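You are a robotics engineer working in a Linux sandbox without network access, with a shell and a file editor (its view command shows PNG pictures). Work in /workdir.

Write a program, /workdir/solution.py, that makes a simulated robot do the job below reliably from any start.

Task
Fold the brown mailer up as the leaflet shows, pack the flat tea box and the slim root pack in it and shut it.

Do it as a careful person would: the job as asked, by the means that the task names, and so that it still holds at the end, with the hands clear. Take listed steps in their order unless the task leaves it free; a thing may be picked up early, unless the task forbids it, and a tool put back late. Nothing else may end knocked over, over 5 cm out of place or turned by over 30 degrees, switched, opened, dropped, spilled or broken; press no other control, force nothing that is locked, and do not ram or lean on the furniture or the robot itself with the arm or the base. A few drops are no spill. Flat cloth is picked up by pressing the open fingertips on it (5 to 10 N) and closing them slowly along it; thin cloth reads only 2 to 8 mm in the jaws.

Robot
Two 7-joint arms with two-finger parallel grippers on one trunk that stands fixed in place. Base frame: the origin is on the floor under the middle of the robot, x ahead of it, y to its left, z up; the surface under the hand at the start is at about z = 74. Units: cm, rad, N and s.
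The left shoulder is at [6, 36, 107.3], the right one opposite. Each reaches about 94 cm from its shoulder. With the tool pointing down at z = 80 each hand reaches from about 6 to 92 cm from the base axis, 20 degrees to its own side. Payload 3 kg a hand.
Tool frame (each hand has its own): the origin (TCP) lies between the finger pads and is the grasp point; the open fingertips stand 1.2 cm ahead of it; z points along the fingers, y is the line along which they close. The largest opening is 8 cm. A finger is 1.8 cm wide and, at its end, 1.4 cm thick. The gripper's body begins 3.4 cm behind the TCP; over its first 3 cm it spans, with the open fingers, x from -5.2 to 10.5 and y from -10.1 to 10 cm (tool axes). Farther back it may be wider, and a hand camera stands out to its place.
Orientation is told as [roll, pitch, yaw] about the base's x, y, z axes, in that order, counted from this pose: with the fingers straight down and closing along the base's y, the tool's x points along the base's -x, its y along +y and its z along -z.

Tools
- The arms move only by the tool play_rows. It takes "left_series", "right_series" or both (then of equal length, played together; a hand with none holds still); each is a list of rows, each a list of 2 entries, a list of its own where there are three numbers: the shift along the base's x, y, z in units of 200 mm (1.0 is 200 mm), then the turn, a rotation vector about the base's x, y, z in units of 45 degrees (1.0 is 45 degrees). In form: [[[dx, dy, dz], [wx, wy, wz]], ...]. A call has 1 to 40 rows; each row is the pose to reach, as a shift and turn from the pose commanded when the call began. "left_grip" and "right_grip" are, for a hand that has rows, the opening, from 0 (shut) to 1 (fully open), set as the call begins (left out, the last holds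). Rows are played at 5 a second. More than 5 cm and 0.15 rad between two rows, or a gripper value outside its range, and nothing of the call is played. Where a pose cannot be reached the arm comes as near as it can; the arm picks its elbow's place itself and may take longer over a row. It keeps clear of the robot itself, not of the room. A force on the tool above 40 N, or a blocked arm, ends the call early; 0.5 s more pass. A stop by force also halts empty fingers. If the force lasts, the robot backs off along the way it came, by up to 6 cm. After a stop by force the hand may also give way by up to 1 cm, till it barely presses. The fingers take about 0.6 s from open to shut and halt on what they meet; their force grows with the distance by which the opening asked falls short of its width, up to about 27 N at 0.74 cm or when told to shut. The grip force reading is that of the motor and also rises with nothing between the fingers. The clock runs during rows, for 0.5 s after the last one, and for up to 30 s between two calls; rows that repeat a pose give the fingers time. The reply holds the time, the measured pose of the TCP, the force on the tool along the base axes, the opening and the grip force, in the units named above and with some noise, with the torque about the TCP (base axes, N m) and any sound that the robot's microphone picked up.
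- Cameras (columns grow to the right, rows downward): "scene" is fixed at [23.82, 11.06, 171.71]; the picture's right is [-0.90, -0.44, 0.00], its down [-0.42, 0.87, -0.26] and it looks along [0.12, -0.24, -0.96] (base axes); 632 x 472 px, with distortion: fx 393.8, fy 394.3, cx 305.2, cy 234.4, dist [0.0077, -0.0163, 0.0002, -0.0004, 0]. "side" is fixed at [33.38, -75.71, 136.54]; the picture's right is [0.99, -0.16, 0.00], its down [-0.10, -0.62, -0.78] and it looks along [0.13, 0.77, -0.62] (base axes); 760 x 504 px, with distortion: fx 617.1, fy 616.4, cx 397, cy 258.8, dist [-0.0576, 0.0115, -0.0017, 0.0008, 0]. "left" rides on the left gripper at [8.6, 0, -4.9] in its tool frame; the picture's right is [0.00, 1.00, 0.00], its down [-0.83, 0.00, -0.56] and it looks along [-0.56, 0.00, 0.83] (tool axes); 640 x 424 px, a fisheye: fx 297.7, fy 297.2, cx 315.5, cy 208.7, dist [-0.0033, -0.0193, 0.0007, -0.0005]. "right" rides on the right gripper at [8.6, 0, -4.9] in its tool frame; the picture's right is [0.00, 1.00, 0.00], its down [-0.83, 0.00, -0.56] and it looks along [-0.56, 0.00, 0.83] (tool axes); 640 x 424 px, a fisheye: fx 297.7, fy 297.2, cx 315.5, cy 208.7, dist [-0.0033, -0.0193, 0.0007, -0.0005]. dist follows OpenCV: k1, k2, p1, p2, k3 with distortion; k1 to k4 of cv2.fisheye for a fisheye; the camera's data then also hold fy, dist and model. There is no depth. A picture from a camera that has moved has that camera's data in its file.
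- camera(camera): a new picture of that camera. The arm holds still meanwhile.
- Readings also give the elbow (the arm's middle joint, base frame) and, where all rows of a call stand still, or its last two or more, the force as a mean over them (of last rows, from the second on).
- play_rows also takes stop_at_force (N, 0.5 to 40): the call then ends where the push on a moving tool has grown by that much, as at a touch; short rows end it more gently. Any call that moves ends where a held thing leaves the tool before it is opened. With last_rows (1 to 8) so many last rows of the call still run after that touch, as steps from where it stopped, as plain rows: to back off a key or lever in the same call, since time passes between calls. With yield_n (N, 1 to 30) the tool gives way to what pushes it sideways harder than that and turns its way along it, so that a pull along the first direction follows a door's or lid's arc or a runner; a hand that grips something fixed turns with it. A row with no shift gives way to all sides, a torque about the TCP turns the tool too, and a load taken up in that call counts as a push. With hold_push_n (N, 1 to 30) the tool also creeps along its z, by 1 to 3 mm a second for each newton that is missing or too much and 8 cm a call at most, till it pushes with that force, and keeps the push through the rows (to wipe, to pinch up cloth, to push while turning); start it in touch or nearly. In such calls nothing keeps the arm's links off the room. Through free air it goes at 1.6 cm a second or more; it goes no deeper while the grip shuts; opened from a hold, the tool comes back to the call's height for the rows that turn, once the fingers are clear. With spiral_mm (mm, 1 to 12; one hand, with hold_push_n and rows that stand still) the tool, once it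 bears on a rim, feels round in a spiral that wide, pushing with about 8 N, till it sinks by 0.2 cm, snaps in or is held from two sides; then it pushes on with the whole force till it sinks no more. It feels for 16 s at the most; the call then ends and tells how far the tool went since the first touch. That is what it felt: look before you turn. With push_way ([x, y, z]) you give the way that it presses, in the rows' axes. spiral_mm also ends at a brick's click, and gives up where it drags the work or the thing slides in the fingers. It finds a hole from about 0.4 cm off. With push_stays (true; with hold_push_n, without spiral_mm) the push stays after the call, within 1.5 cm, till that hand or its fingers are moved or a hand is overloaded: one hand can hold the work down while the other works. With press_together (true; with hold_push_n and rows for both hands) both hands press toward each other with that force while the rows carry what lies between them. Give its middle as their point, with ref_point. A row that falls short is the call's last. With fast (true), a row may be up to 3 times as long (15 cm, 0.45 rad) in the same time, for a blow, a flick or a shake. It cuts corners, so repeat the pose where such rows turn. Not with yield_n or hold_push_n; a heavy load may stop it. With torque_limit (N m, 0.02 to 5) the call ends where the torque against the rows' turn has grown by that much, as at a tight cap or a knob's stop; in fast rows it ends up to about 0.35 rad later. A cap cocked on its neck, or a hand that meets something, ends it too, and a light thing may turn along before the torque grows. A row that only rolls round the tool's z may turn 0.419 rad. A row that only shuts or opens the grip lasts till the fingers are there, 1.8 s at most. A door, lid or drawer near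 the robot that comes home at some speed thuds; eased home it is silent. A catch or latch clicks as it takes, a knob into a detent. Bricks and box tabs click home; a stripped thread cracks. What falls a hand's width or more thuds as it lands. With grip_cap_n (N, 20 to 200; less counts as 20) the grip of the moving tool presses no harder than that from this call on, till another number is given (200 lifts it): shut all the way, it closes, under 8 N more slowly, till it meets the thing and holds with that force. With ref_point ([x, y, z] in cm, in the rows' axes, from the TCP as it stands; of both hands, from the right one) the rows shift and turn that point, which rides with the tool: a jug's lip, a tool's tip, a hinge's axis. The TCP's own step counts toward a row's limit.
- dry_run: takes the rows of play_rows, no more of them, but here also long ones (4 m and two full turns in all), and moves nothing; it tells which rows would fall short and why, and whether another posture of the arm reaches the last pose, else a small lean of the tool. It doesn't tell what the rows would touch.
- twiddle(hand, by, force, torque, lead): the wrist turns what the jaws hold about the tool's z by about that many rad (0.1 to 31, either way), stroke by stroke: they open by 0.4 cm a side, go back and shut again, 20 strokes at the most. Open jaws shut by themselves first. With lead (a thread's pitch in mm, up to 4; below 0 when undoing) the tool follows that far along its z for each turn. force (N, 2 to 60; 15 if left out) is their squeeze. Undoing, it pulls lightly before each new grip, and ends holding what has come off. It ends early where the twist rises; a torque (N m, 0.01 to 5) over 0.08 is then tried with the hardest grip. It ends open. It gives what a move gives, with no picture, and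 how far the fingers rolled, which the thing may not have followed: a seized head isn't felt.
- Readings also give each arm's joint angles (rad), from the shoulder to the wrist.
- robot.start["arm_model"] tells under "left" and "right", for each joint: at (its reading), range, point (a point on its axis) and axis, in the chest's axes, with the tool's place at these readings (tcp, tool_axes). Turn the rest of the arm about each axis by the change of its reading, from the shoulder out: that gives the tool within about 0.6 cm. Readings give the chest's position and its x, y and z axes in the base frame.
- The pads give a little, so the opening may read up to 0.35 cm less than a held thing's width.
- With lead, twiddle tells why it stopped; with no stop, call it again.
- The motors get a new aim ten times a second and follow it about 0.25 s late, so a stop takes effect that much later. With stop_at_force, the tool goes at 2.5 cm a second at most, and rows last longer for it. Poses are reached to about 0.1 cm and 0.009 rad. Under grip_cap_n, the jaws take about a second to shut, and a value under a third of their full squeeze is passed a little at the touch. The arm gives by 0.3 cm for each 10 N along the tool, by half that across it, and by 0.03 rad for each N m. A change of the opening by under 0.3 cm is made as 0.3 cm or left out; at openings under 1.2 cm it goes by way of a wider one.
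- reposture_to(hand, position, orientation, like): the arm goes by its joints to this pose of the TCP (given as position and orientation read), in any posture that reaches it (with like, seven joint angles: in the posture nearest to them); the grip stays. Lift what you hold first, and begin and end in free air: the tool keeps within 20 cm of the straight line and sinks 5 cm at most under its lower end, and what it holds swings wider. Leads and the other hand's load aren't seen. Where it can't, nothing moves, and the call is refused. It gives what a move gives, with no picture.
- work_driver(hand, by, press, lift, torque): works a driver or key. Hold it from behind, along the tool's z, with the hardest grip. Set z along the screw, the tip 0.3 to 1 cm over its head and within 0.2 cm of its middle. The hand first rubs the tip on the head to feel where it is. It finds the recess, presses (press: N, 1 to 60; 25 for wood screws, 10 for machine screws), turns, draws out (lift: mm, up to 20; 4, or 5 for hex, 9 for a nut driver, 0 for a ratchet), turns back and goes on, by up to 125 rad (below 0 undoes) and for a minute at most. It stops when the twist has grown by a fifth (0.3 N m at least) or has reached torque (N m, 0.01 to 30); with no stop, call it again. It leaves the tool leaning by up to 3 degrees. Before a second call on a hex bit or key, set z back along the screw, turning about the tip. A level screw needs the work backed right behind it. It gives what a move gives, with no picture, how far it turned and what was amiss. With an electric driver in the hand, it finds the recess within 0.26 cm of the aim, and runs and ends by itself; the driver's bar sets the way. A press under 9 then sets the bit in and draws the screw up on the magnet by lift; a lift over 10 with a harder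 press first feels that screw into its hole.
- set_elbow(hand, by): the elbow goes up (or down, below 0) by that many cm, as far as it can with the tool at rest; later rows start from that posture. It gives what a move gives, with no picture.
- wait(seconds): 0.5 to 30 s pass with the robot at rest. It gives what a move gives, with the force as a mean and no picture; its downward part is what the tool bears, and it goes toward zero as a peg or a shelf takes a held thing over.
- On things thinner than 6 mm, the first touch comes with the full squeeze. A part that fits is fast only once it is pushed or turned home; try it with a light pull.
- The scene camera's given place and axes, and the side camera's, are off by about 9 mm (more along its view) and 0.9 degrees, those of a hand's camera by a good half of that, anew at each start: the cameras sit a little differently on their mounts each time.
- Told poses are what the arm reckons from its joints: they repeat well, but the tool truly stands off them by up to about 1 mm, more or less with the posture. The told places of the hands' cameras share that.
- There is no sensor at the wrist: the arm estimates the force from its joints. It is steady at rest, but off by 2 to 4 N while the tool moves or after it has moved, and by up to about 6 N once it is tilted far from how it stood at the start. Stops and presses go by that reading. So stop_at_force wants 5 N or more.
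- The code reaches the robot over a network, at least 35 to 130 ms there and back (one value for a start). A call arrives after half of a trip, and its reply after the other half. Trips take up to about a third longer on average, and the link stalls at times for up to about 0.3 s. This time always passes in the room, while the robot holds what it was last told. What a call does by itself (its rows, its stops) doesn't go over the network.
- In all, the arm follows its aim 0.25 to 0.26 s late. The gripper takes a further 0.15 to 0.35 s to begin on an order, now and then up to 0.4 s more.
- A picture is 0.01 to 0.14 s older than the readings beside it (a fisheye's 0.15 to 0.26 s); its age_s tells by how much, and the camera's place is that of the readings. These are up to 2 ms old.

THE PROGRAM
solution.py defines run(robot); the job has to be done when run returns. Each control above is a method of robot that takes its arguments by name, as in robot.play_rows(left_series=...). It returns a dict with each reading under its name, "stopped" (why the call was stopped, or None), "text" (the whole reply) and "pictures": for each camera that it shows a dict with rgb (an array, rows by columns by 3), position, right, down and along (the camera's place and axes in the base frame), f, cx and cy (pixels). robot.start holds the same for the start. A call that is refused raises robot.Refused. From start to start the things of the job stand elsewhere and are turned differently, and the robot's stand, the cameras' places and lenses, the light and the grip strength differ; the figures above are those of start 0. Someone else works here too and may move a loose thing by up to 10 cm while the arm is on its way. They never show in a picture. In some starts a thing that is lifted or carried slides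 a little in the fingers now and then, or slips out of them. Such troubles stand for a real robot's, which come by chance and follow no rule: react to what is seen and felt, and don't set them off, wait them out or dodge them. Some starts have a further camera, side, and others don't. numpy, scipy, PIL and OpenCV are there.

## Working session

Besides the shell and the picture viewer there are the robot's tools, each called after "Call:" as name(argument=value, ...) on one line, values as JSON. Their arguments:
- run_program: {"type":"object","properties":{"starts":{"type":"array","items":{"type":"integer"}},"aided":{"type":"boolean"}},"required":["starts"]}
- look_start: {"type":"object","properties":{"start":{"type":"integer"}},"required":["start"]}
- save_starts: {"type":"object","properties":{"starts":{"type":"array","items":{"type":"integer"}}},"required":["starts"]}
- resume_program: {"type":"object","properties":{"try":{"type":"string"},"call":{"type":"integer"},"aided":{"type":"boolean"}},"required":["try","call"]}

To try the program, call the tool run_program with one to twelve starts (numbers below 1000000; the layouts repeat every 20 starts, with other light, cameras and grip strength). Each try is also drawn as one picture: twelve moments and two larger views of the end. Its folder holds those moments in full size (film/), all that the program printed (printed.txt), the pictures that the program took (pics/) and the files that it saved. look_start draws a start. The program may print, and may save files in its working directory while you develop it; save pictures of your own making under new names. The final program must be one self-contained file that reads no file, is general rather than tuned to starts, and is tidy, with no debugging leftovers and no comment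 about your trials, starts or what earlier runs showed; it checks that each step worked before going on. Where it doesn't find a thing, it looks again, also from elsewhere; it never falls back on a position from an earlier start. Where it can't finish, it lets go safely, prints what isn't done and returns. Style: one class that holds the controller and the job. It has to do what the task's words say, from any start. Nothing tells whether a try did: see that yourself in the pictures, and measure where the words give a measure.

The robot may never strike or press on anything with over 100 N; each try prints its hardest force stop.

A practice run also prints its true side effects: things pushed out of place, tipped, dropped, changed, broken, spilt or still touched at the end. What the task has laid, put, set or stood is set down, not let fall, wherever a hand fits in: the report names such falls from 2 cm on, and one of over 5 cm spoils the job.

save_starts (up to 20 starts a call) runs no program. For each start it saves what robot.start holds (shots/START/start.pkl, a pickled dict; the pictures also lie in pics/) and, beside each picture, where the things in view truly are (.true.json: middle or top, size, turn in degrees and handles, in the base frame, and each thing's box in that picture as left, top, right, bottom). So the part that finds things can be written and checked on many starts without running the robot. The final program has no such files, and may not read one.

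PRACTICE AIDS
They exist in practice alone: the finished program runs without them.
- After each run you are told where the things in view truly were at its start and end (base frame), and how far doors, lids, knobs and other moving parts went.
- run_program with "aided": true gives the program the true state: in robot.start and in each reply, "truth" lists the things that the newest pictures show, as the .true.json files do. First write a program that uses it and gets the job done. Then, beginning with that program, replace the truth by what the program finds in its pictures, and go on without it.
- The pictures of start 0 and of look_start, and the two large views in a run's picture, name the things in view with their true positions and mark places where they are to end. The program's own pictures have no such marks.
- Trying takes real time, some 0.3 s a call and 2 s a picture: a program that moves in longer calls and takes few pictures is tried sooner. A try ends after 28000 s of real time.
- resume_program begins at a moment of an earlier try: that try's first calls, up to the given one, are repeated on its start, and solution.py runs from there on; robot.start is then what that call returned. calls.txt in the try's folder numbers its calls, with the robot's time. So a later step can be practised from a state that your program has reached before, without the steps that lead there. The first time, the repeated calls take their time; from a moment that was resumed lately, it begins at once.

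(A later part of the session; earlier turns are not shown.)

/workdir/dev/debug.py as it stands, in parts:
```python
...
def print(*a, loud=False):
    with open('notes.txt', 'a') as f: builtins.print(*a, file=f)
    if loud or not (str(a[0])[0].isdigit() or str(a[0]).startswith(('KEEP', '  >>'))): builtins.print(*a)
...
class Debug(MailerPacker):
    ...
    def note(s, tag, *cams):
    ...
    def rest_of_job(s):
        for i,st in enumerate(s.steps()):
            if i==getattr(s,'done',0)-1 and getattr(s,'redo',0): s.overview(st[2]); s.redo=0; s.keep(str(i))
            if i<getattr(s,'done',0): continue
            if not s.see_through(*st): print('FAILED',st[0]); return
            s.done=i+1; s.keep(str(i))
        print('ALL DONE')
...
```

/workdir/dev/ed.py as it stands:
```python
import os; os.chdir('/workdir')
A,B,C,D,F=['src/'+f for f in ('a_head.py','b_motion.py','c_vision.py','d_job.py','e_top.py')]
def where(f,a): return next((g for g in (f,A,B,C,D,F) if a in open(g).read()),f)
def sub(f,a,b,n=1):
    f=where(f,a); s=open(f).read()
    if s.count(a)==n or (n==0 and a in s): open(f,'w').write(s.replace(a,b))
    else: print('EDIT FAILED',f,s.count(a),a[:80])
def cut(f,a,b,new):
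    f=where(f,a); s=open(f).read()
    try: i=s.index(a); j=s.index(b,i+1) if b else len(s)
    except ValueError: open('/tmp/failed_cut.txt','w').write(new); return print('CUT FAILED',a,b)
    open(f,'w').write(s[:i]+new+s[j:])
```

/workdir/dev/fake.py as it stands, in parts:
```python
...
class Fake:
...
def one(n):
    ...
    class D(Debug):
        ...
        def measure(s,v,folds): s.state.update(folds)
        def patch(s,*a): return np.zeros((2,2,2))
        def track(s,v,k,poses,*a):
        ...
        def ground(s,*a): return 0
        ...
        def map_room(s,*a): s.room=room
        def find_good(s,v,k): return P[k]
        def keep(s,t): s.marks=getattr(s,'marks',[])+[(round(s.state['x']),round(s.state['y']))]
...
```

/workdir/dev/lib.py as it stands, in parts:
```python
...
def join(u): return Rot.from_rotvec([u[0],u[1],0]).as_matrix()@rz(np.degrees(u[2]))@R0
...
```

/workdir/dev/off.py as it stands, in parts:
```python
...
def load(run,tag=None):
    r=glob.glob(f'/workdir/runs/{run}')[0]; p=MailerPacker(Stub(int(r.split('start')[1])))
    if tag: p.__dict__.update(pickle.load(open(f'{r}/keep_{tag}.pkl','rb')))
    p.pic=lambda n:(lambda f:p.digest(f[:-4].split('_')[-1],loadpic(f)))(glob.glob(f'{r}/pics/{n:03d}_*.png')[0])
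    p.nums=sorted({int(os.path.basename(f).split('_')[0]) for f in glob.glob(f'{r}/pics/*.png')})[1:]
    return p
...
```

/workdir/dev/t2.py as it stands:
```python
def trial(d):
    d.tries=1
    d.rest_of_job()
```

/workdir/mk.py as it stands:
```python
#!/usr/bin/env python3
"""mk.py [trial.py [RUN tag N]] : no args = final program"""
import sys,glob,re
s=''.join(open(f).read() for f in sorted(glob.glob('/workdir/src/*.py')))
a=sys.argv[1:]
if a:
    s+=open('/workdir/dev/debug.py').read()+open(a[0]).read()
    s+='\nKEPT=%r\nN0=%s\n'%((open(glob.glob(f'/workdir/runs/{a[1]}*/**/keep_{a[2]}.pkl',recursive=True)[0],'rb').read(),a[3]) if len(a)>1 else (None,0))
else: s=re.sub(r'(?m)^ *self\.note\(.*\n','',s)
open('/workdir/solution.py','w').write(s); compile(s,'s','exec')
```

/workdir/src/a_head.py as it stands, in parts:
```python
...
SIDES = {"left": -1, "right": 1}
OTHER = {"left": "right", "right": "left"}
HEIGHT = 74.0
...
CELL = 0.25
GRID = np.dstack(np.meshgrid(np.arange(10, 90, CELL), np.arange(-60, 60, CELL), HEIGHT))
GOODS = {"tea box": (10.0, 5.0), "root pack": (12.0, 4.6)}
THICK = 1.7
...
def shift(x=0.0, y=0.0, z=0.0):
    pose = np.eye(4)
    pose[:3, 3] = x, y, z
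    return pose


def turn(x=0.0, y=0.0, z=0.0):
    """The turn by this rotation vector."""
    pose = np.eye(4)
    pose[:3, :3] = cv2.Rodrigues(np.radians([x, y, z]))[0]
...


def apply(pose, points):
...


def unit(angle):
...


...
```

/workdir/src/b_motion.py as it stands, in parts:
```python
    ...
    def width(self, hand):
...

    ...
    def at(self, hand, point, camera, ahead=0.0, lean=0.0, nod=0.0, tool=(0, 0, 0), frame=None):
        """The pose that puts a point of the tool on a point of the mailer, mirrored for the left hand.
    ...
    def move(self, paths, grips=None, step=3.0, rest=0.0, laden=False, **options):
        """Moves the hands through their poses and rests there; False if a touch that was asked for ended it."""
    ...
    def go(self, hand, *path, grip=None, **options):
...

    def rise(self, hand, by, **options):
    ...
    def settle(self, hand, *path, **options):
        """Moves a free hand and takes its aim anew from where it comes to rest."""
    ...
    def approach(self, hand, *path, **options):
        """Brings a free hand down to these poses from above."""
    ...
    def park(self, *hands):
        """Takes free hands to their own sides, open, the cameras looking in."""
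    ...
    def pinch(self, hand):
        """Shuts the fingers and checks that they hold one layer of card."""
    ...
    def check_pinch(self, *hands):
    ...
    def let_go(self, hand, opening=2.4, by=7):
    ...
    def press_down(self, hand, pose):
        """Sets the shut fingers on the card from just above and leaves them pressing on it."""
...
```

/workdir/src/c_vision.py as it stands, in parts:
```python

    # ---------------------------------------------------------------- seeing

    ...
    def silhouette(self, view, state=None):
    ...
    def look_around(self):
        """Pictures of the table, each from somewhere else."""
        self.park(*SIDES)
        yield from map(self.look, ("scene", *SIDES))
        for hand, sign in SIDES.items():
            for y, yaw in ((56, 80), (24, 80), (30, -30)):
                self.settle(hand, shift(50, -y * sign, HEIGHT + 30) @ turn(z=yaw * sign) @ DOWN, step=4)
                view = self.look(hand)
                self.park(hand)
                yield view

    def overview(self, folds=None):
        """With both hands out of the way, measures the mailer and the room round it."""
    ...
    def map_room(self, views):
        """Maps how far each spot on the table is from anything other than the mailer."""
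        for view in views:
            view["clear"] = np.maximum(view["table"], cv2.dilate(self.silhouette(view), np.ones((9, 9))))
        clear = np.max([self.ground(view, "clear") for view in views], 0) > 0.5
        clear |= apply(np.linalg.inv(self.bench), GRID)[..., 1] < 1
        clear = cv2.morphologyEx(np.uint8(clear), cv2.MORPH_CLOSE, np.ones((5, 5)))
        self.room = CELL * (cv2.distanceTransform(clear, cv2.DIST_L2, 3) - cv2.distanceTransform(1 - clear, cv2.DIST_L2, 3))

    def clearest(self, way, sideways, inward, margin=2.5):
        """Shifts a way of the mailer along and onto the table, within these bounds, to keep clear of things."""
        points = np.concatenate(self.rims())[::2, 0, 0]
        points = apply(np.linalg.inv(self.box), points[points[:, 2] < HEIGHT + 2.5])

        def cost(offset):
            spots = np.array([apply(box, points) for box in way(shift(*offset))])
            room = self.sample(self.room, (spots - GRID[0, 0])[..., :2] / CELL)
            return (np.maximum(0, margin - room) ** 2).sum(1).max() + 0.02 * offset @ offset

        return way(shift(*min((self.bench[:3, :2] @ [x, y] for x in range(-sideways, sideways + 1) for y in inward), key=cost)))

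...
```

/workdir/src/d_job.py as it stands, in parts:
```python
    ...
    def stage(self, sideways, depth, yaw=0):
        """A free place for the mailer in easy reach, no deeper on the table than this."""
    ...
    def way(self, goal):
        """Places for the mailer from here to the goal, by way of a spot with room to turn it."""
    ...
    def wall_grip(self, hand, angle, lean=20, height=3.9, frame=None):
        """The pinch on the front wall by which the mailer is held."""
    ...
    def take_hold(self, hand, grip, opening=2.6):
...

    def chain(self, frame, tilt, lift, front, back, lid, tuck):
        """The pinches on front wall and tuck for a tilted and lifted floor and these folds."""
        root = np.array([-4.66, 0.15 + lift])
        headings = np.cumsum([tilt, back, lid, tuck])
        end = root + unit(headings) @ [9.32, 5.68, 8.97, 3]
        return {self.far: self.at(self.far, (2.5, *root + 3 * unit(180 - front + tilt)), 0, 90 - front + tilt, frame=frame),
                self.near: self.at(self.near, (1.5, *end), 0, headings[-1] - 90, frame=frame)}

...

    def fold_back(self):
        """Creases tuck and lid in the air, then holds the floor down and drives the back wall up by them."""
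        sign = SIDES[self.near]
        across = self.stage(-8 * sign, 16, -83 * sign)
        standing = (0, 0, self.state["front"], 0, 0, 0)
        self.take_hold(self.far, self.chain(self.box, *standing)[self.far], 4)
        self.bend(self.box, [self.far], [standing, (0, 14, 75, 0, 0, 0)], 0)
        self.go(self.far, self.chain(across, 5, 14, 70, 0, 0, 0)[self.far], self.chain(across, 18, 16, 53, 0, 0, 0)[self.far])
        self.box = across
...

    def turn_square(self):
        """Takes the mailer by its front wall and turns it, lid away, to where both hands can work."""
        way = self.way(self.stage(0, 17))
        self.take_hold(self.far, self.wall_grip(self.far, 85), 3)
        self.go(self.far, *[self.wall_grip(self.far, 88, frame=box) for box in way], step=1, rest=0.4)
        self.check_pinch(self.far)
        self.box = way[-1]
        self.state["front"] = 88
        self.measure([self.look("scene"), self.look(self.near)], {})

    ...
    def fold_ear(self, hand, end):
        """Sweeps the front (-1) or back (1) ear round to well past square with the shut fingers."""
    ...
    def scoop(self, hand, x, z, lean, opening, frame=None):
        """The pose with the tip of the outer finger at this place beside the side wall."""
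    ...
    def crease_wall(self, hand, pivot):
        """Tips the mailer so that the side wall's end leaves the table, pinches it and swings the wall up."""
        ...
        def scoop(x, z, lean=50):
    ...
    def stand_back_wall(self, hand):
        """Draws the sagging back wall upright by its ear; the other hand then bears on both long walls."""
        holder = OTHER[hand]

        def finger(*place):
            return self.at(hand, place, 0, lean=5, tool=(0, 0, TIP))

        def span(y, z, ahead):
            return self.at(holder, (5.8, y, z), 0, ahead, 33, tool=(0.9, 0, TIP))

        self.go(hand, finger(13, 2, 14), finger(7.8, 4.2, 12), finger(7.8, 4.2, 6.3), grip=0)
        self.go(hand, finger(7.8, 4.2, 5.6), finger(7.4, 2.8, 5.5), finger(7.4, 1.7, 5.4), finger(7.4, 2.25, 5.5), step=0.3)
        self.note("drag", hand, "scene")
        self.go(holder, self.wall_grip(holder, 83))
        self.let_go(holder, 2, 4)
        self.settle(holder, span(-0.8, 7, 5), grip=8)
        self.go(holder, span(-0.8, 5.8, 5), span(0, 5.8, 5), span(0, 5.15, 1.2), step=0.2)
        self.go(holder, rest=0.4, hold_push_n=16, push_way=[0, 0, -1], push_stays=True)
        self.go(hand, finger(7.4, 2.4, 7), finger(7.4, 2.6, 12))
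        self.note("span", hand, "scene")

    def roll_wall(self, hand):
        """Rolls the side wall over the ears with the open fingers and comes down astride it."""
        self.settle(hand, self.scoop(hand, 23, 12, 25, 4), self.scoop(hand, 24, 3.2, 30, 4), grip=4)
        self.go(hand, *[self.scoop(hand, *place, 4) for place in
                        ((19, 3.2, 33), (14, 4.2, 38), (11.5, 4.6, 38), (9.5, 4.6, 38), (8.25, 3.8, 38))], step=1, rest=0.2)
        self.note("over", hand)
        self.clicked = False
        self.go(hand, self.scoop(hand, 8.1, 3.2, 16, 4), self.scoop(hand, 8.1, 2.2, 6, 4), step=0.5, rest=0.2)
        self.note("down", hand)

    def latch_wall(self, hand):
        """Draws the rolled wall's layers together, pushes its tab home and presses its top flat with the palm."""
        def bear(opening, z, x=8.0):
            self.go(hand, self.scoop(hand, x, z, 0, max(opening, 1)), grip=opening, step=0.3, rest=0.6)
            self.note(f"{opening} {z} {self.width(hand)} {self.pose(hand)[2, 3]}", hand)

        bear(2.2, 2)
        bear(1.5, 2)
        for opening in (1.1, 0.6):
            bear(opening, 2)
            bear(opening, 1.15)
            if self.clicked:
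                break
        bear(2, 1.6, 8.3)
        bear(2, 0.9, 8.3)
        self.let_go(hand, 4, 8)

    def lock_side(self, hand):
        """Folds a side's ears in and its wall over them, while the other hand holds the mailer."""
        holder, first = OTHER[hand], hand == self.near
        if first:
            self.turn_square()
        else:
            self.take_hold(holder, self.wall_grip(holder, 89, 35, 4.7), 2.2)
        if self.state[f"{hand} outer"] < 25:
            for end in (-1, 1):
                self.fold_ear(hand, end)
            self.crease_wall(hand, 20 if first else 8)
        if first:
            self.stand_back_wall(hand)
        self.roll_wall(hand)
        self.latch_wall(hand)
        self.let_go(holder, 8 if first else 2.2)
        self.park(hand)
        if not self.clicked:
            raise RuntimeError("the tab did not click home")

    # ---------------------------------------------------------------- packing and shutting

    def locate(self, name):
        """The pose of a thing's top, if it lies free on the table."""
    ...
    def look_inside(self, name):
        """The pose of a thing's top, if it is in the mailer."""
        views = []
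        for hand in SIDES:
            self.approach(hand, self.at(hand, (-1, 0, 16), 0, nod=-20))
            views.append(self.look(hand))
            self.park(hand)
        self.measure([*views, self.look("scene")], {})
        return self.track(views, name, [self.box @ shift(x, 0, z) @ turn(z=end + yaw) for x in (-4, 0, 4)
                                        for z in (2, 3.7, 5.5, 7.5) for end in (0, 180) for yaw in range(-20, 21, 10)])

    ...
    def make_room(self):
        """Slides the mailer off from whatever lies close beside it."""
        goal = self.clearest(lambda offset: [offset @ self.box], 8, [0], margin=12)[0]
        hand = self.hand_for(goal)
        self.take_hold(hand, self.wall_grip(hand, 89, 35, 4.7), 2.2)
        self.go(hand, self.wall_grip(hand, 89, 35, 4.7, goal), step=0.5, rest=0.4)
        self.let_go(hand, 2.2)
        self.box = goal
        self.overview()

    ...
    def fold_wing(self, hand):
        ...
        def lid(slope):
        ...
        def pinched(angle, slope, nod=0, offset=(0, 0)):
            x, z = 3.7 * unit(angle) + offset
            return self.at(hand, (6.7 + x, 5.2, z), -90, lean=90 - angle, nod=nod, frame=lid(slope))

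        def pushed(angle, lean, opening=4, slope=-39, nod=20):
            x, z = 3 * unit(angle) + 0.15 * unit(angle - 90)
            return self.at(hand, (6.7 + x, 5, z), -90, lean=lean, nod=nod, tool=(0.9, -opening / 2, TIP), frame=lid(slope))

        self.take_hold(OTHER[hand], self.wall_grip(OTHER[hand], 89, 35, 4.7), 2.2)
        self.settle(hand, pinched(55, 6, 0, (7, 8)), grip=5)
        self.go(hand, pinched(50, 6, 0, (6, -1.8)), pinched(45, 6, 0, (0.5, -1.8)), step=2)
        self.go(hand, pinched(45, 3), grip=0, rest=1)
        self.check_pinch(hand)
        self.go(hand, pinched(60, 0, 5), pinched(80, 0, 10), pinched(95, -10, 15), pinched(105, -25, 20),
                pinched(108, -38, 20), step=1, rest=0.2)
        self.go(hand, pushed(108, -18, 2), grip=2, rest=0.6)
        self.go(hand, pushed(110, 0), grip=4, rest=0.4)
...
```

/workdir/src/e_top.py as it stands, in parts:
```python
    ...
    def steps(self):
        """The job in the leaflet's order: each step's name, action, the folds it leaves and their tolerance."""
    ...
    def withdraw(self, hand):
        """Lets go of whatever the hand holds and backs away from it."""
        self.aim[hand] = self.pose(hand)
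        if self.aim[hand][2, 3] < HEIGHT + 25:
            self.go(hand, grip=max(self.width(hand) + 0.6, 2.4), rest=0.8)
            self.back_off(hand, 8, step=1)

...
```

View /workdir/v/m.png

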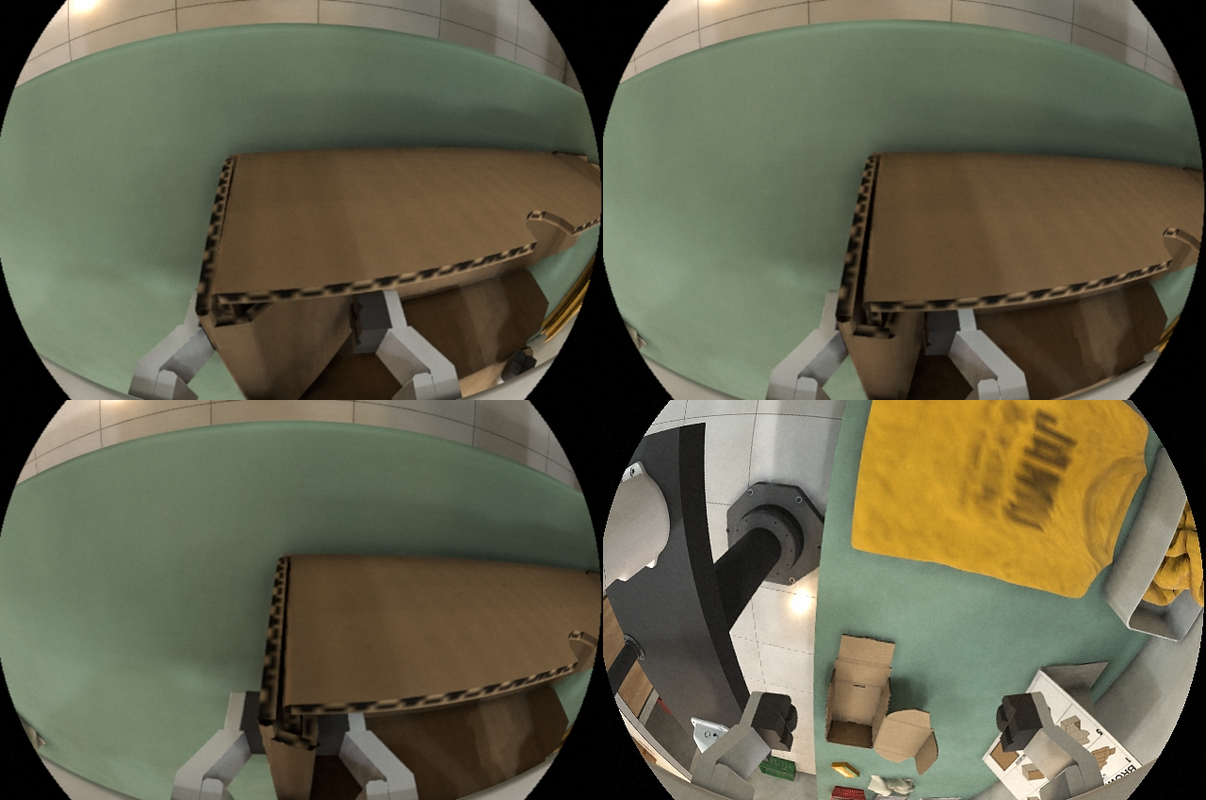

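```bash
cd /workdir && cp -r src src_ctx7
cat > /tmp/e.py <<'E'
exec(open('/workdir/dev/ed.py').read())
cut(C,'''        for view in views:
            view["clear"] = np.maximum(view["table"], cv2.dilate(self.silhouette(view), np.ones((9, 9))))''','        clear |= apply','''        overhead = {**views[0], "table": cv2.dilate(self.silhouette(views[0]), np.ones((9, 9)))}
        clear = np.max([self.ground(view, "table") for view in (overhead, *views)], 0) > 0.5
''')
cut(C,'    def find_good(','    def patch(','''    def best_spot(self, view, name):
        """Score, place and yaw of the free-lying patch in a picture that is most like a thing in size and colour.

        Both things are orange; the root pack is told by the white label across its middle.
        """
        view["clear"] = np.maximum(view["table"], cv2.dilate(self.silhouette(view), np.ones((5, 5))))
        covered = 1 - np.maximum(*(self.ground(view, "clear", height) for height in (0, THICK)))
        covered[apply(np.linalg.inv(self.bench), GRID)[..., 1] < 0.5] = 0.25
        orange = self.ground(view, "tint", THICK) @ [1, -1]
        cells = np.dstack(np.meshgrid(*[np.arange(-32, 33) * CELL] * 2))
        found = []
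        for yaw in range(0, 180, 3):
            offsets = np.abs(cells @ turn(z=yaw)[:2, :2])
            outside = (offsets - np.array(GOODS[name]) / 2).max(2)
            body, ring = np.clip(0.8 - outside / CELL, 0, 1), np.clip(2 - np.abs(outside - 0.7) / CELL, 0, 1)
            middle, flanks = (cv2.filter2D(orange, -1, part / part.sum())
                              for part in (body * (np.abs(offsets[..., 0] - x) < 1) for x in (0, 3)))
            scores = cv2.filter2D(covered, -1, body / body.sum() - ring / ring.sum())
            scores *= (flanks > 0.25) & ((middle < 0.56 * flanks) == (name == "root pack"))
            found.append((scores.max(), *GRID.reshape(-1, 3)[scores.argmax(), :2], yaw))
        return max(found)

    def find_good(self, view, name):
        """The pose of a thing's top, if a picture shows it lying free."""
        spots = {kind: self.best_spot(view, kind) for kind in GOODS}
        score, x, y, yaw = spots[name]
        self.note(f"{name} {score:.2f} {x} {y} {yaw}")
        mistaken = any(other[0] > score and np.hypot(other[1] - x, other[2] - y) < 3 for other in spots.values())
        return shift(x, y, HEIGHT + THICK) @ turn(z=yaw) if score > 0.74 and not mistaken else None

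''')
sub(D,'''        views = []
        for hand in SIDES:
            self.approach(hand, self.at(hand, (-1, 0, 16)''','''        self.park(*SIDES)
        views = []
        for hand in SIDES:
            self.approach(hand, self.at(hand, (-1, 0, 16)''')
sub(D,'''span(0, 5.8, 5), span(0, 5.15, 1.2), step=0.2)
        self.go(holder, rest=0.4, hold_push_n=16, push_way=[0, 0, -1], push_stays=True)
''','''span(0, 5.8, 5), span(0, 5.3, 1.2), step=0.2, rest=0.4)
''')
cut(D,'    def latch_wall(','    # ------','''    def latch_wall(self, hand):
        """Draws the rolled wall's layers together, pushes its tab home and presses its top flat with the palm."""
        holding = {OTHER[hand]: [self.aim[OTHER[hand]]]}

        def bear(opening, z, x=8.0, lean=0):
            pose = self.scoop(hand, x, z, lean, max(opening, 1))
            self.move({hand: [pose], **holding}, {hand: opening}, step=0.3, rest=0.6)
            self.note(f"{opening} {z} {self.width(hand)} {self.pose(hand)[2, 3]}", hand)

        bear(2.2, 1.9)
        bear(1.5, 1.9)
        for _ in range(3):
            bear(0, 2)
            if self.width(hand) > 1.2:
                bear(0, 2, lean=12)  # lifts the inner layer, whose tab drags on the floor
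            bear(0.6, 2)
            bear(0.6, 1.15)
            if self.clicked:
                break
        bear(2, 1.6, 8.3)
        bear(2, 0.9, 8.3)
        self.let_go(hand, 4, 8)

    def lock_side(self, hand):
        """Folds a side's ears in and its wall over them, while the other hand holds the mailer."""
        holder, raised = OTHER[hand], self.state[f"{hand} outer"]
        sagging = hand == self.near and raised < 75
        if sagging:
            self.turn_square()
        else:
            self.hold_front(holder)
        if raised < 25:
            for end in (-1, 1):
                self.fold_ear(hand, end)
            self.crease_wall(hand, 20 if sagging else 8)
        if sagging:
            self.stand_back_wall(hand)
        self.clicked &= raised > 75
        self.roll_wall(hand)
        self.latch_wall(hand)
        self.let_go(holder, 8 if sagging else 2.2)
        self.park(hand)
        if not self.clicked:
            raise RuntimeError("the tab did not click home")

''')
sub(D,'''        self.note("over", hand)
        self.clicked = False
''','''        self.note("over", hand)
''')
sub(D,'''    def chain(self''','''    def hold_front(self, hand):
        """Takes the front wall by its rim, leaning well out of the other hand's way."""
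        self.take_hold(hand, self.wall_grip(hand, 89, 35, 4.7), 2.2)

    def chain(self''')
sub(D,'''        self.take_hold(hand, self.wall_grip(hand, 89, 35, 4.7), 2.2)
        self.go(hand, self.wall''','''        self.hold_front(hand)
        self.go(hand, self.wall''')
sub(D,'self.take_hold(OTHER[hand], self.wall_grip(OTHER[hand], 89, 35, 4.7), 2.2)','self.hold_front(OTHER[hand])')
sub(F,'''            self.go(hand, grip=max(self.width(hand) + 0.6, 2.4), rest=0.8)
''','''            if self.width(hand) > 0.1:
                self.go(hand, grip=max(self.width(hand) + 0.6, 2.4), rest=0.8)
''')
cut(D,'    def fold_back(','    def turn_square(','''    def crease_lid(self):
        """Lifts the blank by its front wall, hands its tuck flap to the other hand and creases flap and lid.

        The flap is first bent the wrong way, so that the blank buckles at the lid and not at the back wall.
        """
        sign = SIDES[self.near]
        across = self.stage(-8 * sign, 16, -83 * sign)
        standing, offered = (0, 0, self.state["front"], 0, 0, 0), (15.5, 16, 50.5, 0, 0, 0)
        creased, laid = (35, 8, 88, -7, -95, 128), (0, 0.1, 78, 10, -16, 92)
        self.take_hold(self.far, self.chain(*standing)[self.far], 4)
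        self.bend([self.far], [standing, (0, 14, 75, 0, 0, 0)], 0)
        self.box = across
        try:
            self.go(self.far, self.chain(5, 14, 70, 0, 0, 0)[self.far], self.chain(18, 16, 53, 0, 0, 0)[self.far])
            grip = self.chain(*offered)[self.near]
            self.settle(self.near, grip @ shift(z=-7))
            self.note("offer", "scene", self.near)
            self.go(self.near, grip, step=1.5)
            self.pinch(self.near)
            self.bend(SIDES, [offered, (25, 16, 55, 0, 0, -18), (45, 16, 75, -2, -15, -26), (62, 16, 90, -3, -32, -28),
                              (62, 15, 90, -5, -55, 0), (50, 12, 85, -7, -75, 60), creased], 4)
            self.note("creased", "scene")
            self.bend(SIDES, [creased, (10, 3, 75, 0, -30, 100), laid])
        except RuntimeError:
            bearer = self.far if self.width(self.far) > 0.1 else self.near
            self.withdraw(OTHER[bearer])
            self.go(bearer, self.chain(*laid)[bearer], step=1)
            raise
        self.let_go(self.far, 3, 6)
        return laid

    def fold_back(self):
        """Holds the floor down and drives the back wall up by the creased lid and its flap."""
        if self.state["tuck"] < 45:
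            shape = self.crease_lid()
        else:
            shape = (0, 0, *(self.state[fold] for fold in ("front", "back", "lid", "tuck")))
            self.take_hold(self.near, self.chain(*shape)[self.near], 4)
        self.press_down(self.far, self.at(self.far, (0, -1.3, 1.8), -90, 22))
        rising = [(0, 0, 70, *folds) for folds in ((20, -32, 85), (50, -65, 80), (90, -90, 65), (120, -105, 55))
                  if folds[0] > shape[3]]
        driven, tucked = (0, 0, 70, 143, -113, 45), (0, 0, 70, 90, -125, 105)
        self.bend([self.near], [shape, *rising, driven], 4)
        self.note("driven", "scene")
        self.bend([self.near], [driven, tucked], 3)
        self.bend([self.near], [tucked, (0, 0, 70, 80, -70, 70)])
        self.let_go(self.near, 4, 8)
        self.rise(self.far, 10)

''')
cut(D,'    def chain(','    def crease_lid(','''    def chain(self, tilt, lift, front, back, lid, tuck):
        """The pinches on front wall and tuck flap for a tilted and lifted floor and these folds."""
        root = np.array([-4.66, 0.15 + lift])
        headings = np.cumsum([tilt, back, lid, tuck])
        start, end = root + 3 * unit(180 - front + tilt), root + unit(headings) @ [9.32, 5.68, 8.97, 3]
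        return {self.far: self.at(self.far, (2.5, *start), 0, 90 - front + tilt),
                self.near: self.at(self.near, (1.5, *end), 0, headings[-1] - 90)}

    def bend(self, hands, shapes, rest=0.4):
        poses = [self.chain(*shape) for a, b in zip(shapes, shapes[1:])
                 for shape in np.linspace(a, b, int(np.abs(np.subtract(a, b)).max() / 6) + 2)[1:]]
        self.move({hand: [pose[hand] for pose in poses] for hand in hands}, rest=rest)
        self.check_pinch(*hands)

''')
E
python3 /tmp/e.py; ./mk.py dev/t2.py; time python3 dev/post.py 2>&1 | tail -40
```

```text
time 779.3 calls 283
park@rest_of_job:1144 r lim x1 9:0.10/2
fold_front:588 r hull x12 0:1.42/16 1:1.42/16 2:1.42/16
fold_front:594 l hull x12 1:0.60/18 2:0.60/18 8:0.60/18
fold_front:595 l hull x12 1:0.99/18 2:0.99/18 8:0.99/18
crease_lid:650 l lim x11 3:-0.00/2 10:-0.00/2 13:-0.00/2
crease_lid:650 r lim x12 2:-0.00/2 5:-0.00/2 12:-0.00/2
fold_back:669 l hull x12 0:1.32/10 1:1.32/10 2:1.32/10
fold_ear:702 l lim x1 3:0.07/4
fold_ear:702 r lim x1 4:0.08/4
fold_ear:703 l lim x1 3:0.08/4
fold_ear:703 r lim x1 4:0.09/4
crease_wall:732 l hull x8 3:0.79/10 7:0.79/10 6:0.79/10
crease_wall:732 r hull x12 19:0.79/11 0:0.79/11 5:0.79/11
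crease_wall:734 l hull x8 3:0.79/10 7:0.79/10 6:0.79/10
crease_wall:734 r hull x12 0:0.79/11 1:0.79/11 2:0.79/11
crease_wall:735 l hull x8 3:1.35/10 7:1.35/10 6:1.35/10
crease_wall:735 r hull x12 0:1.35/11 1:1.35/11 2:1.35/11
roll_wall:769 r lim x1 9:0.08/2
pick_up:876 l lim x1 6:0.08/4
pick_up:883 l lim x1 6:0.08/4
carry_in:900 l lim x1 6:0.08/4
shut:975 l lim x1 16:0.09/2
fold_front:588 l hull x8 3:1.42/18 6:1.42/18 7:1.42/18
fold_front:594 r hull x8 3:0.60/16 10:0.60/16 7:0.97/16
fold_front:595 r hull x8 3:0.99/16 10:0.99/16 7:1.37/16
fold_back:669 r hull x8 3:1.32/10 6:1.32/10 7:1.32/10
real	0m15.893s
user	0m27.234s
sys	0m0.556s
```

```bash
cd /workdir && cat > /tmp/e.py <<'E'
exec(open('/workdir/dev/ed.py').read())
sub(D,'''(45, 16, 75, -2, -15, -26), (62, 16, 90, -3, -32, -28),
                              (62, 15, 90, -5, -55, 0), (50, 12, 85, -7, -75, 60)''','''(45, 13, 75, -2, -15, -26), (60, 11, 90, -3, -30, -27),
                              (60, 11, 90, -5, -55, 5), (50, 10, 85, -7, -75, 60)''')
E
python3 /tmp/e.py; ./mk.py dev/t2.py; python3 dev/post.py 2>&1 | grep -E "crease_lid|park"
cat > dev/t8.py <<'E'
def trial(d):
    d.tries=1
    bend=d.bend
    def fine(hands,shapes,rest=0.4):
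        if len(shapes)<7: return bend(hands,shapes,rest)
        S=[tuple(x) for a,b in zip(shapes,shapes[1:]) for x in np.linspace(a,b,4)[1:]]
        for a,b in zip([shapes[0]]+S,S):
            bend(hands,[a,b],0.2); d.shown={}; d.note(' '.join(f'{x:.0f}' for x in b)+' |','scene')
    d.bend=fine
    d.crease_lid()
E
./mk.py dev/t8.py 071_start3 1 60
```

```text
park@rest_of_job:1144 r lim x1 9:0.10/2
crease_lid:650 l lim x10 3:-0.00/2 10:-0.00/2 13:0.01/2
crease_lid:650 r lim x12 1:-0.00/2 2:-0.00/2 5:-0.00/2
```

Call:
resume_program(try="071_start3", call=60, aided=true)

```text
start 3: the program ran to its end; ended at 180 s after 51 calls; force stops 0; side effects: parcel flap is still touched; picture: runs/072_start3/film.png
truly, at the start (base frame, cm): brown mailer middle [49.5, 6.9, 74.1], turned -18.0 degrees; flat tea box middle [47.6, -12.0, 74.8], turned -146.0 degrees; brown mailer inside top [49.7, 7.3, 74.3], turned -18.0 degrees; slim root pack middle [39.8, 36.9, 74.8], turned 113.0 degrees; muslin middle [61.8, -27.7, 75.8], its own corners [[71.1, -28.2, 74.5], [66.5, -22.0, 74.1], [53.3, -22.0, 74.1], [59.5, -37.7, 74.1]], 23% lying open; brown mailer right front ear middle [56.2, -3.1, 74.1], turned to -0.0 degrees (shut 90.0, open 0.0); brown mailer left lid wing middle [45.9, 23.7, 74.1], turned to 0.0 degrees (shut 90.0, open 0.0); brown mailer tuck flap middle [56.4, 27.6, 74.1], turned to -0.0 degrees (shut 90.0, open 0.0); brown mailer front wall middle [47.2, -0.2, 74.1], turned to 0.0 degrees (shut 90.0, open 0.0); brown mailer lid middle [54.2, 21.0, 74.1], turned to -0.0 degrees (shut 90.0, open 0.0); brown mailer right wall top middle [62.7, 2.5, 74.1], turned to -0.0 degrees (shut 90.0, open 0.0); brown mailer right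 outer wall middle [59.7, 3.5, 74.1], turned to -0.0 degrees (shut 90.0, open 0.0); brown mailer right inner wall middle [65.7, 1.5, 74.1], turned to -0.0 degrees (shut 90.0, open 0.0); brown mailer left back ear middle [42.9, 16.8, 74.1], turned to 0.0 degrees (shut 90.0, open 0.0); brown mailer back wall middle [51.9, 14.0, 74.1], turned to -0.0 degrees (shut 90.0, open 0.0); brown mailer right lid wing middle [62.5, 18.2, 74.1], turned to 0.0 degrees (shut 90.0, open 0.0)
truly, at the end (base frame, cm): brown mailer middle [45.4, -3.9, 74.4], turned -2.0 degrees; flat tea box middle [43.4, -16.0, 74.8], turned -122.0 degrees; brown mailer inside top [45.5, -3.5, 74.6], turned -2.0 degrees; slim root pack middle [39.5, 37.1, 74.8], turned 111.0 degrees; brown mailer tuck flap middle [46.1, 15.5, 76.8], turned to 91.0 degrees (shut 90.0, open 0.0); brown mailer lid middle [45.9, 10.9, 74.7], turned to -10.0 degrees (shut 90.0, open 0.0); brown mailer front wall middle [45.3, -9.2, 76.9], turned to 78.9 degrees (shut 90.0, open 0.0); brown mailer left lid wing middle [37.2, 11.1, 74.7], turned to 0.0 degrees (shut 90.0, open 0.0); brown mailer right front ear middle [54.8, -9.5, 76.8], turned to -0.8 degrees (shut 90.0, open 0.0); brown mailer right lid wing middle [54.6, 10.6, 74.6], turned to 0.0 degrees (shut 90.0, open 0.0); brown mailer back wall middle [45.7, 3.6, 74.8], turned to 2.7 degrees (shut 90.0, open 0.0); brown mailer left front ear middle [35.8, -8.9, 76.9], turned to -0.8 degrees (shut 90.0, open 0.0); brown mailer right outer wall middle [56.1, -4.2, 74.3], turned to 0.5 degrees (shut 90.0, open 0.0); brown mailer left back ear middle [36.2, 3.7, 74.9], turned to 0.0 degrees (shut 90.0, open 0.0); brown mailer right wall top middle [59.3, -4.3, 74.4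], turned to 0.0 degrees (shut 90.0, open 0.0); brown mailer right back ear middle [55.2, 3.1, 74.7], turned to 0.0 degrees (shut 90.0, open 0.0)
truly, parts that move: brown mailer right front ear turns from 90 (shut) to 0 (open) degrees: -0 at the start, -7.7 to -0 on the way, -0.8 at the end; brown mailer left lid wing turns from 90 (shut) to 0 (open) degrees: 0 at the start, 0 to 0 on the way, 0 at the end; brown mailer tuck flap turns from 90 (shut) to 0 (open) degrees: -0 at the start, -32.9 to 125.4 on the way, 91 at the end; brown mailer front wall turns from 90 (shut) to 0 (open) degrees: 0 at the start, 0 to 138.5 on the way, 78.9 at the end; brown mailer lid turns from 90 (shut) to 0 (open) degrees: -0 at the start, -92.6 to 0.1 on the way, -10 at the end; brown mailer right wall top turns from 90 (shut) to 0 (open) degrees: -0 at the start, -0 to -0 on the way, 0 at the end; brown mailer right outer wall turns from 90 (shut) to 0 (open) degrees: -0 at the start, -0 to 0.5 on the way, 0.5 at the end; brown mailer right inner wall turns from 90 (shut) to 0 (open) degrees: -0 at the start, -0 to -0 on the way, -0 at the end
```

```bash
cd /workdir && dev/nt 072_start3 | sed -E 's/ [LR][a-z]+-?[0-9]+//g'
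```

```text
69 offer tilt16 f51
73 19 16 52 0 0 -6 | tilt19 f53 l-2 t-4 Fr(-4,6,0)
75 22 16 54 0 0 -12 | e(-0.16,-0.43,0.2) tilt24 f56 b-2 l-4 t-8
77 25 16 55 0 0 -18 | e(-0.25,-0.63,0.2) tilt28 f58 b-2 l-6 t-12
79 32 15 62 -1 -5 -21 | e(-0.24,-0.83,0.2) tilt33 f63 b-3 l-7 t-17
81 38 14 68 -1 -10 -23 | e(-0.13,-1.13,0.2) tilt38 f68 b-3 l-8 t-22
83 45 13 75 -2 -15 -26 | e(-0.22,-1.43,0.2) tilt44 f74 b-4 l-9 t-27
85 50 12 80 -2 -20 -26 | e(-0.21,-1.73,0.2) tilt47 f78 b-5 l-10 t-30
87 55 12 85 -3 -25 -27 | e(-0.20,-2.03,0.2) tilt53 f83 b-7 l-13 t-32
89 60 11 90 -3 -30 -27 | e(-0.18,-2.53,0.2) tilt58 f89 b-9 l-16 t-33
91 60 11 90 -4 -38 -16 | e(-0.18,-2.53,0.2) tilt59 f90 b-10 l-25 t-22
93 60 11 90 -4 -47 -6 | e(-0.18,-2.53,0.2) tilt59 f90 b-10 l-36 t-11
95 60 11 90 -5 -55 5 | e(-0.17,-2.63,0.2) tilt60 f91 b-10 l-46
97 57 11 88 -6 -62 23 | e(-0.18,-2.33,0.2) tilt57 f89 b-10 l-54 t18
99 53 10 87 -6 -68 42 | e(-0.19,-2.13,0.2) tilt53 f87 b-10 l-61 t37
101 50 10 85 -7 -75 60 | e(-0.20,-1.93,0.2) tilt50 f86 b-9 l-70 t56
103 45 9 86 -7 -82 83 | e(-0.22,-1.53,0.2) tilt45 f86 b-8 l-78 t80
105 40 9 87 -7 -88 105 | e(-0.22,-1.33,0.2) tilt39 f87 b-8 l-85 t103
107 35 8 88 -7 -95 128 | e(-0.14,-1.03,0.2) tilt34 f88 b-7 l-93 t125
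108 creased e(-0.14,-1.03,0.2) tilt34
```

```bash
cd /workdir && cat > /tmp/e.py <<'E'
exec(open('/workdir/dev/ed.py').read())
sub(D,'''(45, 13, 75, -2, -15, -26), (60, 11, 90, -3, -30, -27),
                              (60, 11, 90, -5, -55, 5), (50, 10, 85, -7, -75, 60)''','''(45, 12, 85, -2, -20, -20), (70, 8, 112, -4, -45, -22),
                              (68, 8, 108, -5, -62, 10), (50, 8, 95, -7, -77, 62)''')
E
python3 /tmp/e.py; ./mk.py dev/t2.py; python3 dev/post.py 2>&1 | grep -E "crease_lid|park"; ./mk.py dev/t8.py 071_start3 1 60
```

```text
park@rest_of_job:1144 r lim x1 9:0.10/2
crease_lid:650 l lim x9 3:-0.00/2 7:-0.00/2 10:-0.00/2
crease_lid:650 r lim x12 0:-0.00/2 1:-0.00/2 2:-0.00/2
```

Call:
resume_program(try="071_start3", call=60, aided=true)

```text
start 3: the program ran to its end; ended at 179 s after 51 calls; force stops 0; side effects: parcel flap is still touched; picture: runs/073_start3/film.png
truly, at the start (base frame, cm): brown mailer middle [49.5, 6.9, 74.1], turned -18.0 degrees; flat tea box middle [47.6, -12.0, 74.8], turned -146.0 degrees; brown mailer inside top [49.7, 7.3, 74.3], turned -18.0 degrees; slim root pack middle [39.8, 36.9, 74.8], turned 113.0 degrees; muslin middle [61.8, -27.7, 75.8], its own corners [[71.1, -28.2, 74.5], [66.5, -22.0, 74.1], [53.3, -22.0, 74.1], [59.5, -37.7, 74.1]], 23% lying open; brown mailer right front ear middle [56.2, -3.1, 74.1], turned to -0.0 degrees (shut 90.0, open 0.0); brown mailer left lid wing middle [45.9, 23.7, 74.1], turned to 0.0 degrees (shut 90.0, open 0.0); brown mailer tuck flap middle [56.4, 27.6, 74.1], turned to -0.0 degrees (shut 90.0, open 0.0); brown mailer front wall middle [47.2, -0.2, 74.1], turned to 0.0 degrees (shut 90.0, open 0.0); brown mailer lid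 middle [54.2, 21.0, 74.1], turned to -0.0 degrees (shut 90.0, open 0.0); brown mailer right wall top middle [62.7, 2.5, 74.1], turned to -0.0 degrees (shut 90.0, open 0.0); brown mailer right outer wall middle [59.7, 3.5, 74.1], turned to -0.0 degrees (shut 90.0, open 0.0); brown mailer right inner wall middle [65.7, 1.5, 74.1], turned to -0.0 degrees (shut 90.0, open 0.0); brown mailer left back ear middle [42.9, 16.8, 74.1], turned to 0.0 degrees (shut 90.0, open 0.0); brown mailer back wall middle [51.9, 14.0, 74.1], turned to -0.0 degrees (shut 90.0, open 0.0); brown mailer right lid wing middle [62.5, 18.2, 74.1], turned to 0.0 degrees (shut 90.0, open 0.0)
truly, at the end (base frame, cm): brown mailer middle [45.3, -3.9, 74.5], turned -2.0 degrees; flat tea box middle [43.3, -16.1, 74.8], turned -123.0 degrees; brown mailer inside top [45.3, -3.5, 74.7], turned -2.0 degrees; slim root pack middle [39.5, 37.1, 74.8], turned 111.0 degrees; brown mailer tuck flap middle [45.9, 15.4, 76.8], turned to 94.1 degrees (shut 90.0, open 0.0); brown mailer lid middle [45.8, 10.8, 75.0], turned to -16.0 degrees (shut 90.0, open 0.0); brown mailer front wall middle [45.1, -9.3, 76.9], turned to 78.9 degrees (shut 90.0, open 0.0); brown mailer left lid wing middle [37.0, 11.1, 75.0], turned to 0.0 degrees (shut 90.0, open 0.0); brown mailer right front ear middle [54.6, -9.6, 76.7], turned to -0.8 degrees (shut 90.0, open 0.0); brown mailer right lid wing middle [54.5, 10.5, 75.0], turned to 0.0 degrees (shut 90.0, open 0.0); brown mailer back wall middle [45.5, 3.6, 75.3], turned to 2.8 degrees (shut 90.0, open 0.0); brown mailer left front ear middle [35.6, -9.0, 76.7], turned to -0.8 degrees (shut 90.0, open 0.0); brown mailer right outer wall middle [56.0, -4.2, 74.5], turned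 to 0.0 degrees (shut 90.0, open 0.0); brown mailer left back ear middle [36.0, 3.7, 75.3], turned to 0.0 degrees (shut 90.0, open 0.0); brown mailer right wall top middle [59.2, -4.3, 74.5], turned to 0.0 degrees (shut 90.0, open 0.0); brown mailer right back ear middle [55.0, 3.1, 75.3], turned to 0.0 degrees (shut 90.0, open 0.0)
truly, parts that move: brown mailer right front ear turns from 90 (shut) to 0 (open) degrees: -0 at the start, -0.8 to -0 on the way, -0.8 at the end; brown mailer left lid wing turns from 90 (shut) to 0 (open) degrees: 0 at the start, 0 to 0 on the way, 0 at the end; brown mailer tuck flap turns from 90 (shut) to 0 (open) degrees: -0 at the start, -25.4 to 126.6 on the way, 94.1 at the end; brown mailer front wall turns from 90 (shut) to 0 (open) degrees: 0 at the start, 0 to 112.7 on the way, 78.9 at the end; brown mailer lid turns from 90 (shut) to 0 (open) degrees: -0 at the start, -94.1 to -0 on the way, -16 at the end; brown mailer right wall top turns from 90 (shut) to 0 (open) degrees: -0 at the start, -0 to -0 on the way, 0 at the end; brown mailer right outer wall turns from 90 (shut) to 0 (open) degrees: -0 at the start, -0 to -0 on the way, 0 at the end; brown mailer right inner wall turns from 90 (shut) to 0 (open) degrees: -0 at the start, -0 to -0 on the way, -0 at the end
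```

```bash
cd /workdir && dev/nt 073_start3 | sed -E 's/ [LR][a-z]+-?[0-9]+//g; s/ e\([^)]*\)//'
```

```text
69 offer tilt16 f51
73 19 16 52 0 0 -6 | tilt19 f53 l-2 t-5 Fr(-4,5,1)
75 22 16 54 0 0 -12 | tilt24 f56 b-2 l-4 t-8
77 25 16 55 0 0 -18 | tilt29 f59 b-3 l-6 t-12
79 32 15 65 -1 -7 -19 | tilt33 f66 b-3 l-8 t-16
81 38 13 75 -1 -13 -19 | tilt38 f74 b-4 l-9 t-20
83 45 12 85 -2 -20 -20 | tilt43 f84 b-5 l-11 t-23
85 53 11 94 -3 -28 -21 | tilt52 f93 b-8 l-16 t-25
87 62 9 103 -3 -37 -21 | tilt62 f104 b-8 l-29 t-24
89 70 8 112 -4 -45 -22 | tilt70 f113 b-8 l-41 t-22
91 69 8 111 -4 -51 -11 | tilt70 f112 b-8 l-46 t-13
93 69 8 109 -5 -56 -1 | tilt69 f110 b-8 l-51 t-4
95 68 8 108 -5 -62 10 | tilt68 f109 b-8 l-57 t7
97 62 8 104 -6 -67 27 | tilt62 f104 b-8 l-62 t23
99 56 8 99 -6 -72 45 | tilt56 f100 b-8 l-69 t41
101 50 8 95 -7 -77 62 | tilt50 f95 b-8 l-74 t59
103 45 8 93 -7 -83 84 | tilt44 f92 b-7 l-80 t81
105 40 8 90 -7 -89 106 | tilt40 f90 b-7 l-88 t104
107 35 8 88 -7 -95 128 | tilt34 f88 b-6 l-94 t127
108 creased tilt34
```

```bash
cd /workdir && cat > /tmp/e.py <<'E'
exec(open('/workdir/dev/ed.py').read())
sub(C,'margin=2.5):','margin=4.0):')
sub(C,'(np.maximum(0, margin - room) ** 2).sum(1).max()','(np.maximum(0, margin - room) ** 3).sum(1).mean()')
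E
python3 /tmp/e.py; ./mk.py dev/t2.py; python3 dev/post.py 2>&1 | grep -v hull; python3 -c "
import pickle; N,E,Q,M=pickle.load(open('/tmp/post.pkl','rb'))
for n,m in zip(N,M): print(n,m[1:4],end='; ')"
cat > dev/t9.py <<'E'
def trial(d):
    d.tries=2
    d.overview(list(d.steps())[d.done][2])
    d.rest_of_job()
E
./mk.py dev/t9.py 071_start19 3 231
```

```text
time 779.8 calls 284
park@rest_of_job:1144 r lim x1 9:0.10/2
crease_lid:650 l lim x9 3:-0.00/2 7:-0.00/2 10:-0.00/2
crease_lid:650 r lim x12 0:-0.00/2 1:-0.00/2 2:-0.00/2
fold_ear:702 l lim x1 3:0.07/4
fold_ear:702 r lim x1 4:0.05/4
fold_ear:703 l lim x1 3:0.08/4
fold_ear:703 r lim x1 4:0.06/4
roll_wall:769 r lim x1 9:0.08/2
pick_up:876 l lim x1 6:0.08/4
pick_up:883 l lim x1 6:0.08/4
carry_in:900 l lim x1 6:0.08/4
shut:975 l lim x1 16:0.10/2
0 [(33, -7), (39, 7), (41, -5)]; 1 [(43, -1), (44, 9), (45, -2)]; 2 [(43, -10), (45, 0), (44, -11)]; 3 [(41, 10), (45, 2), (42, 11)]; 4 [(34, -8), (41, 5), (41, -8)]; 5 [(45, -9), (46, 2), (46, -4)]; 6 [(31, 2), (37, -8), (40, 5)]; 7 [(32, 4), (37, -8), (40, 2)]; 8 [(36, -4), (43, 8), (43, -1)]; 9 [(32, 0), (37, -9), (41, 0)]; 10 [(42, 11), (45, -4), (45, 10)]; 11 [(41, -10), (45, 1), (43, -9)]; 12 [(44, -10), (45, -5), (44, -10)]; 13 [(35, 17), (41, 2), (43, 14)]; 14 [(32, -3), (37, 8), (40, -1)]; 15 [(33, 8), (39, -6), (41, 8)]; 16 [(36, -2), (42, 5), (44, -4)]; 17 [(33, 4), (40, -7), (42, 1)]; 18 [(31, -4), (37, 8), (40, 1)]; 19 [(46, -7), (47, 7), (46, -6)]; 
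```

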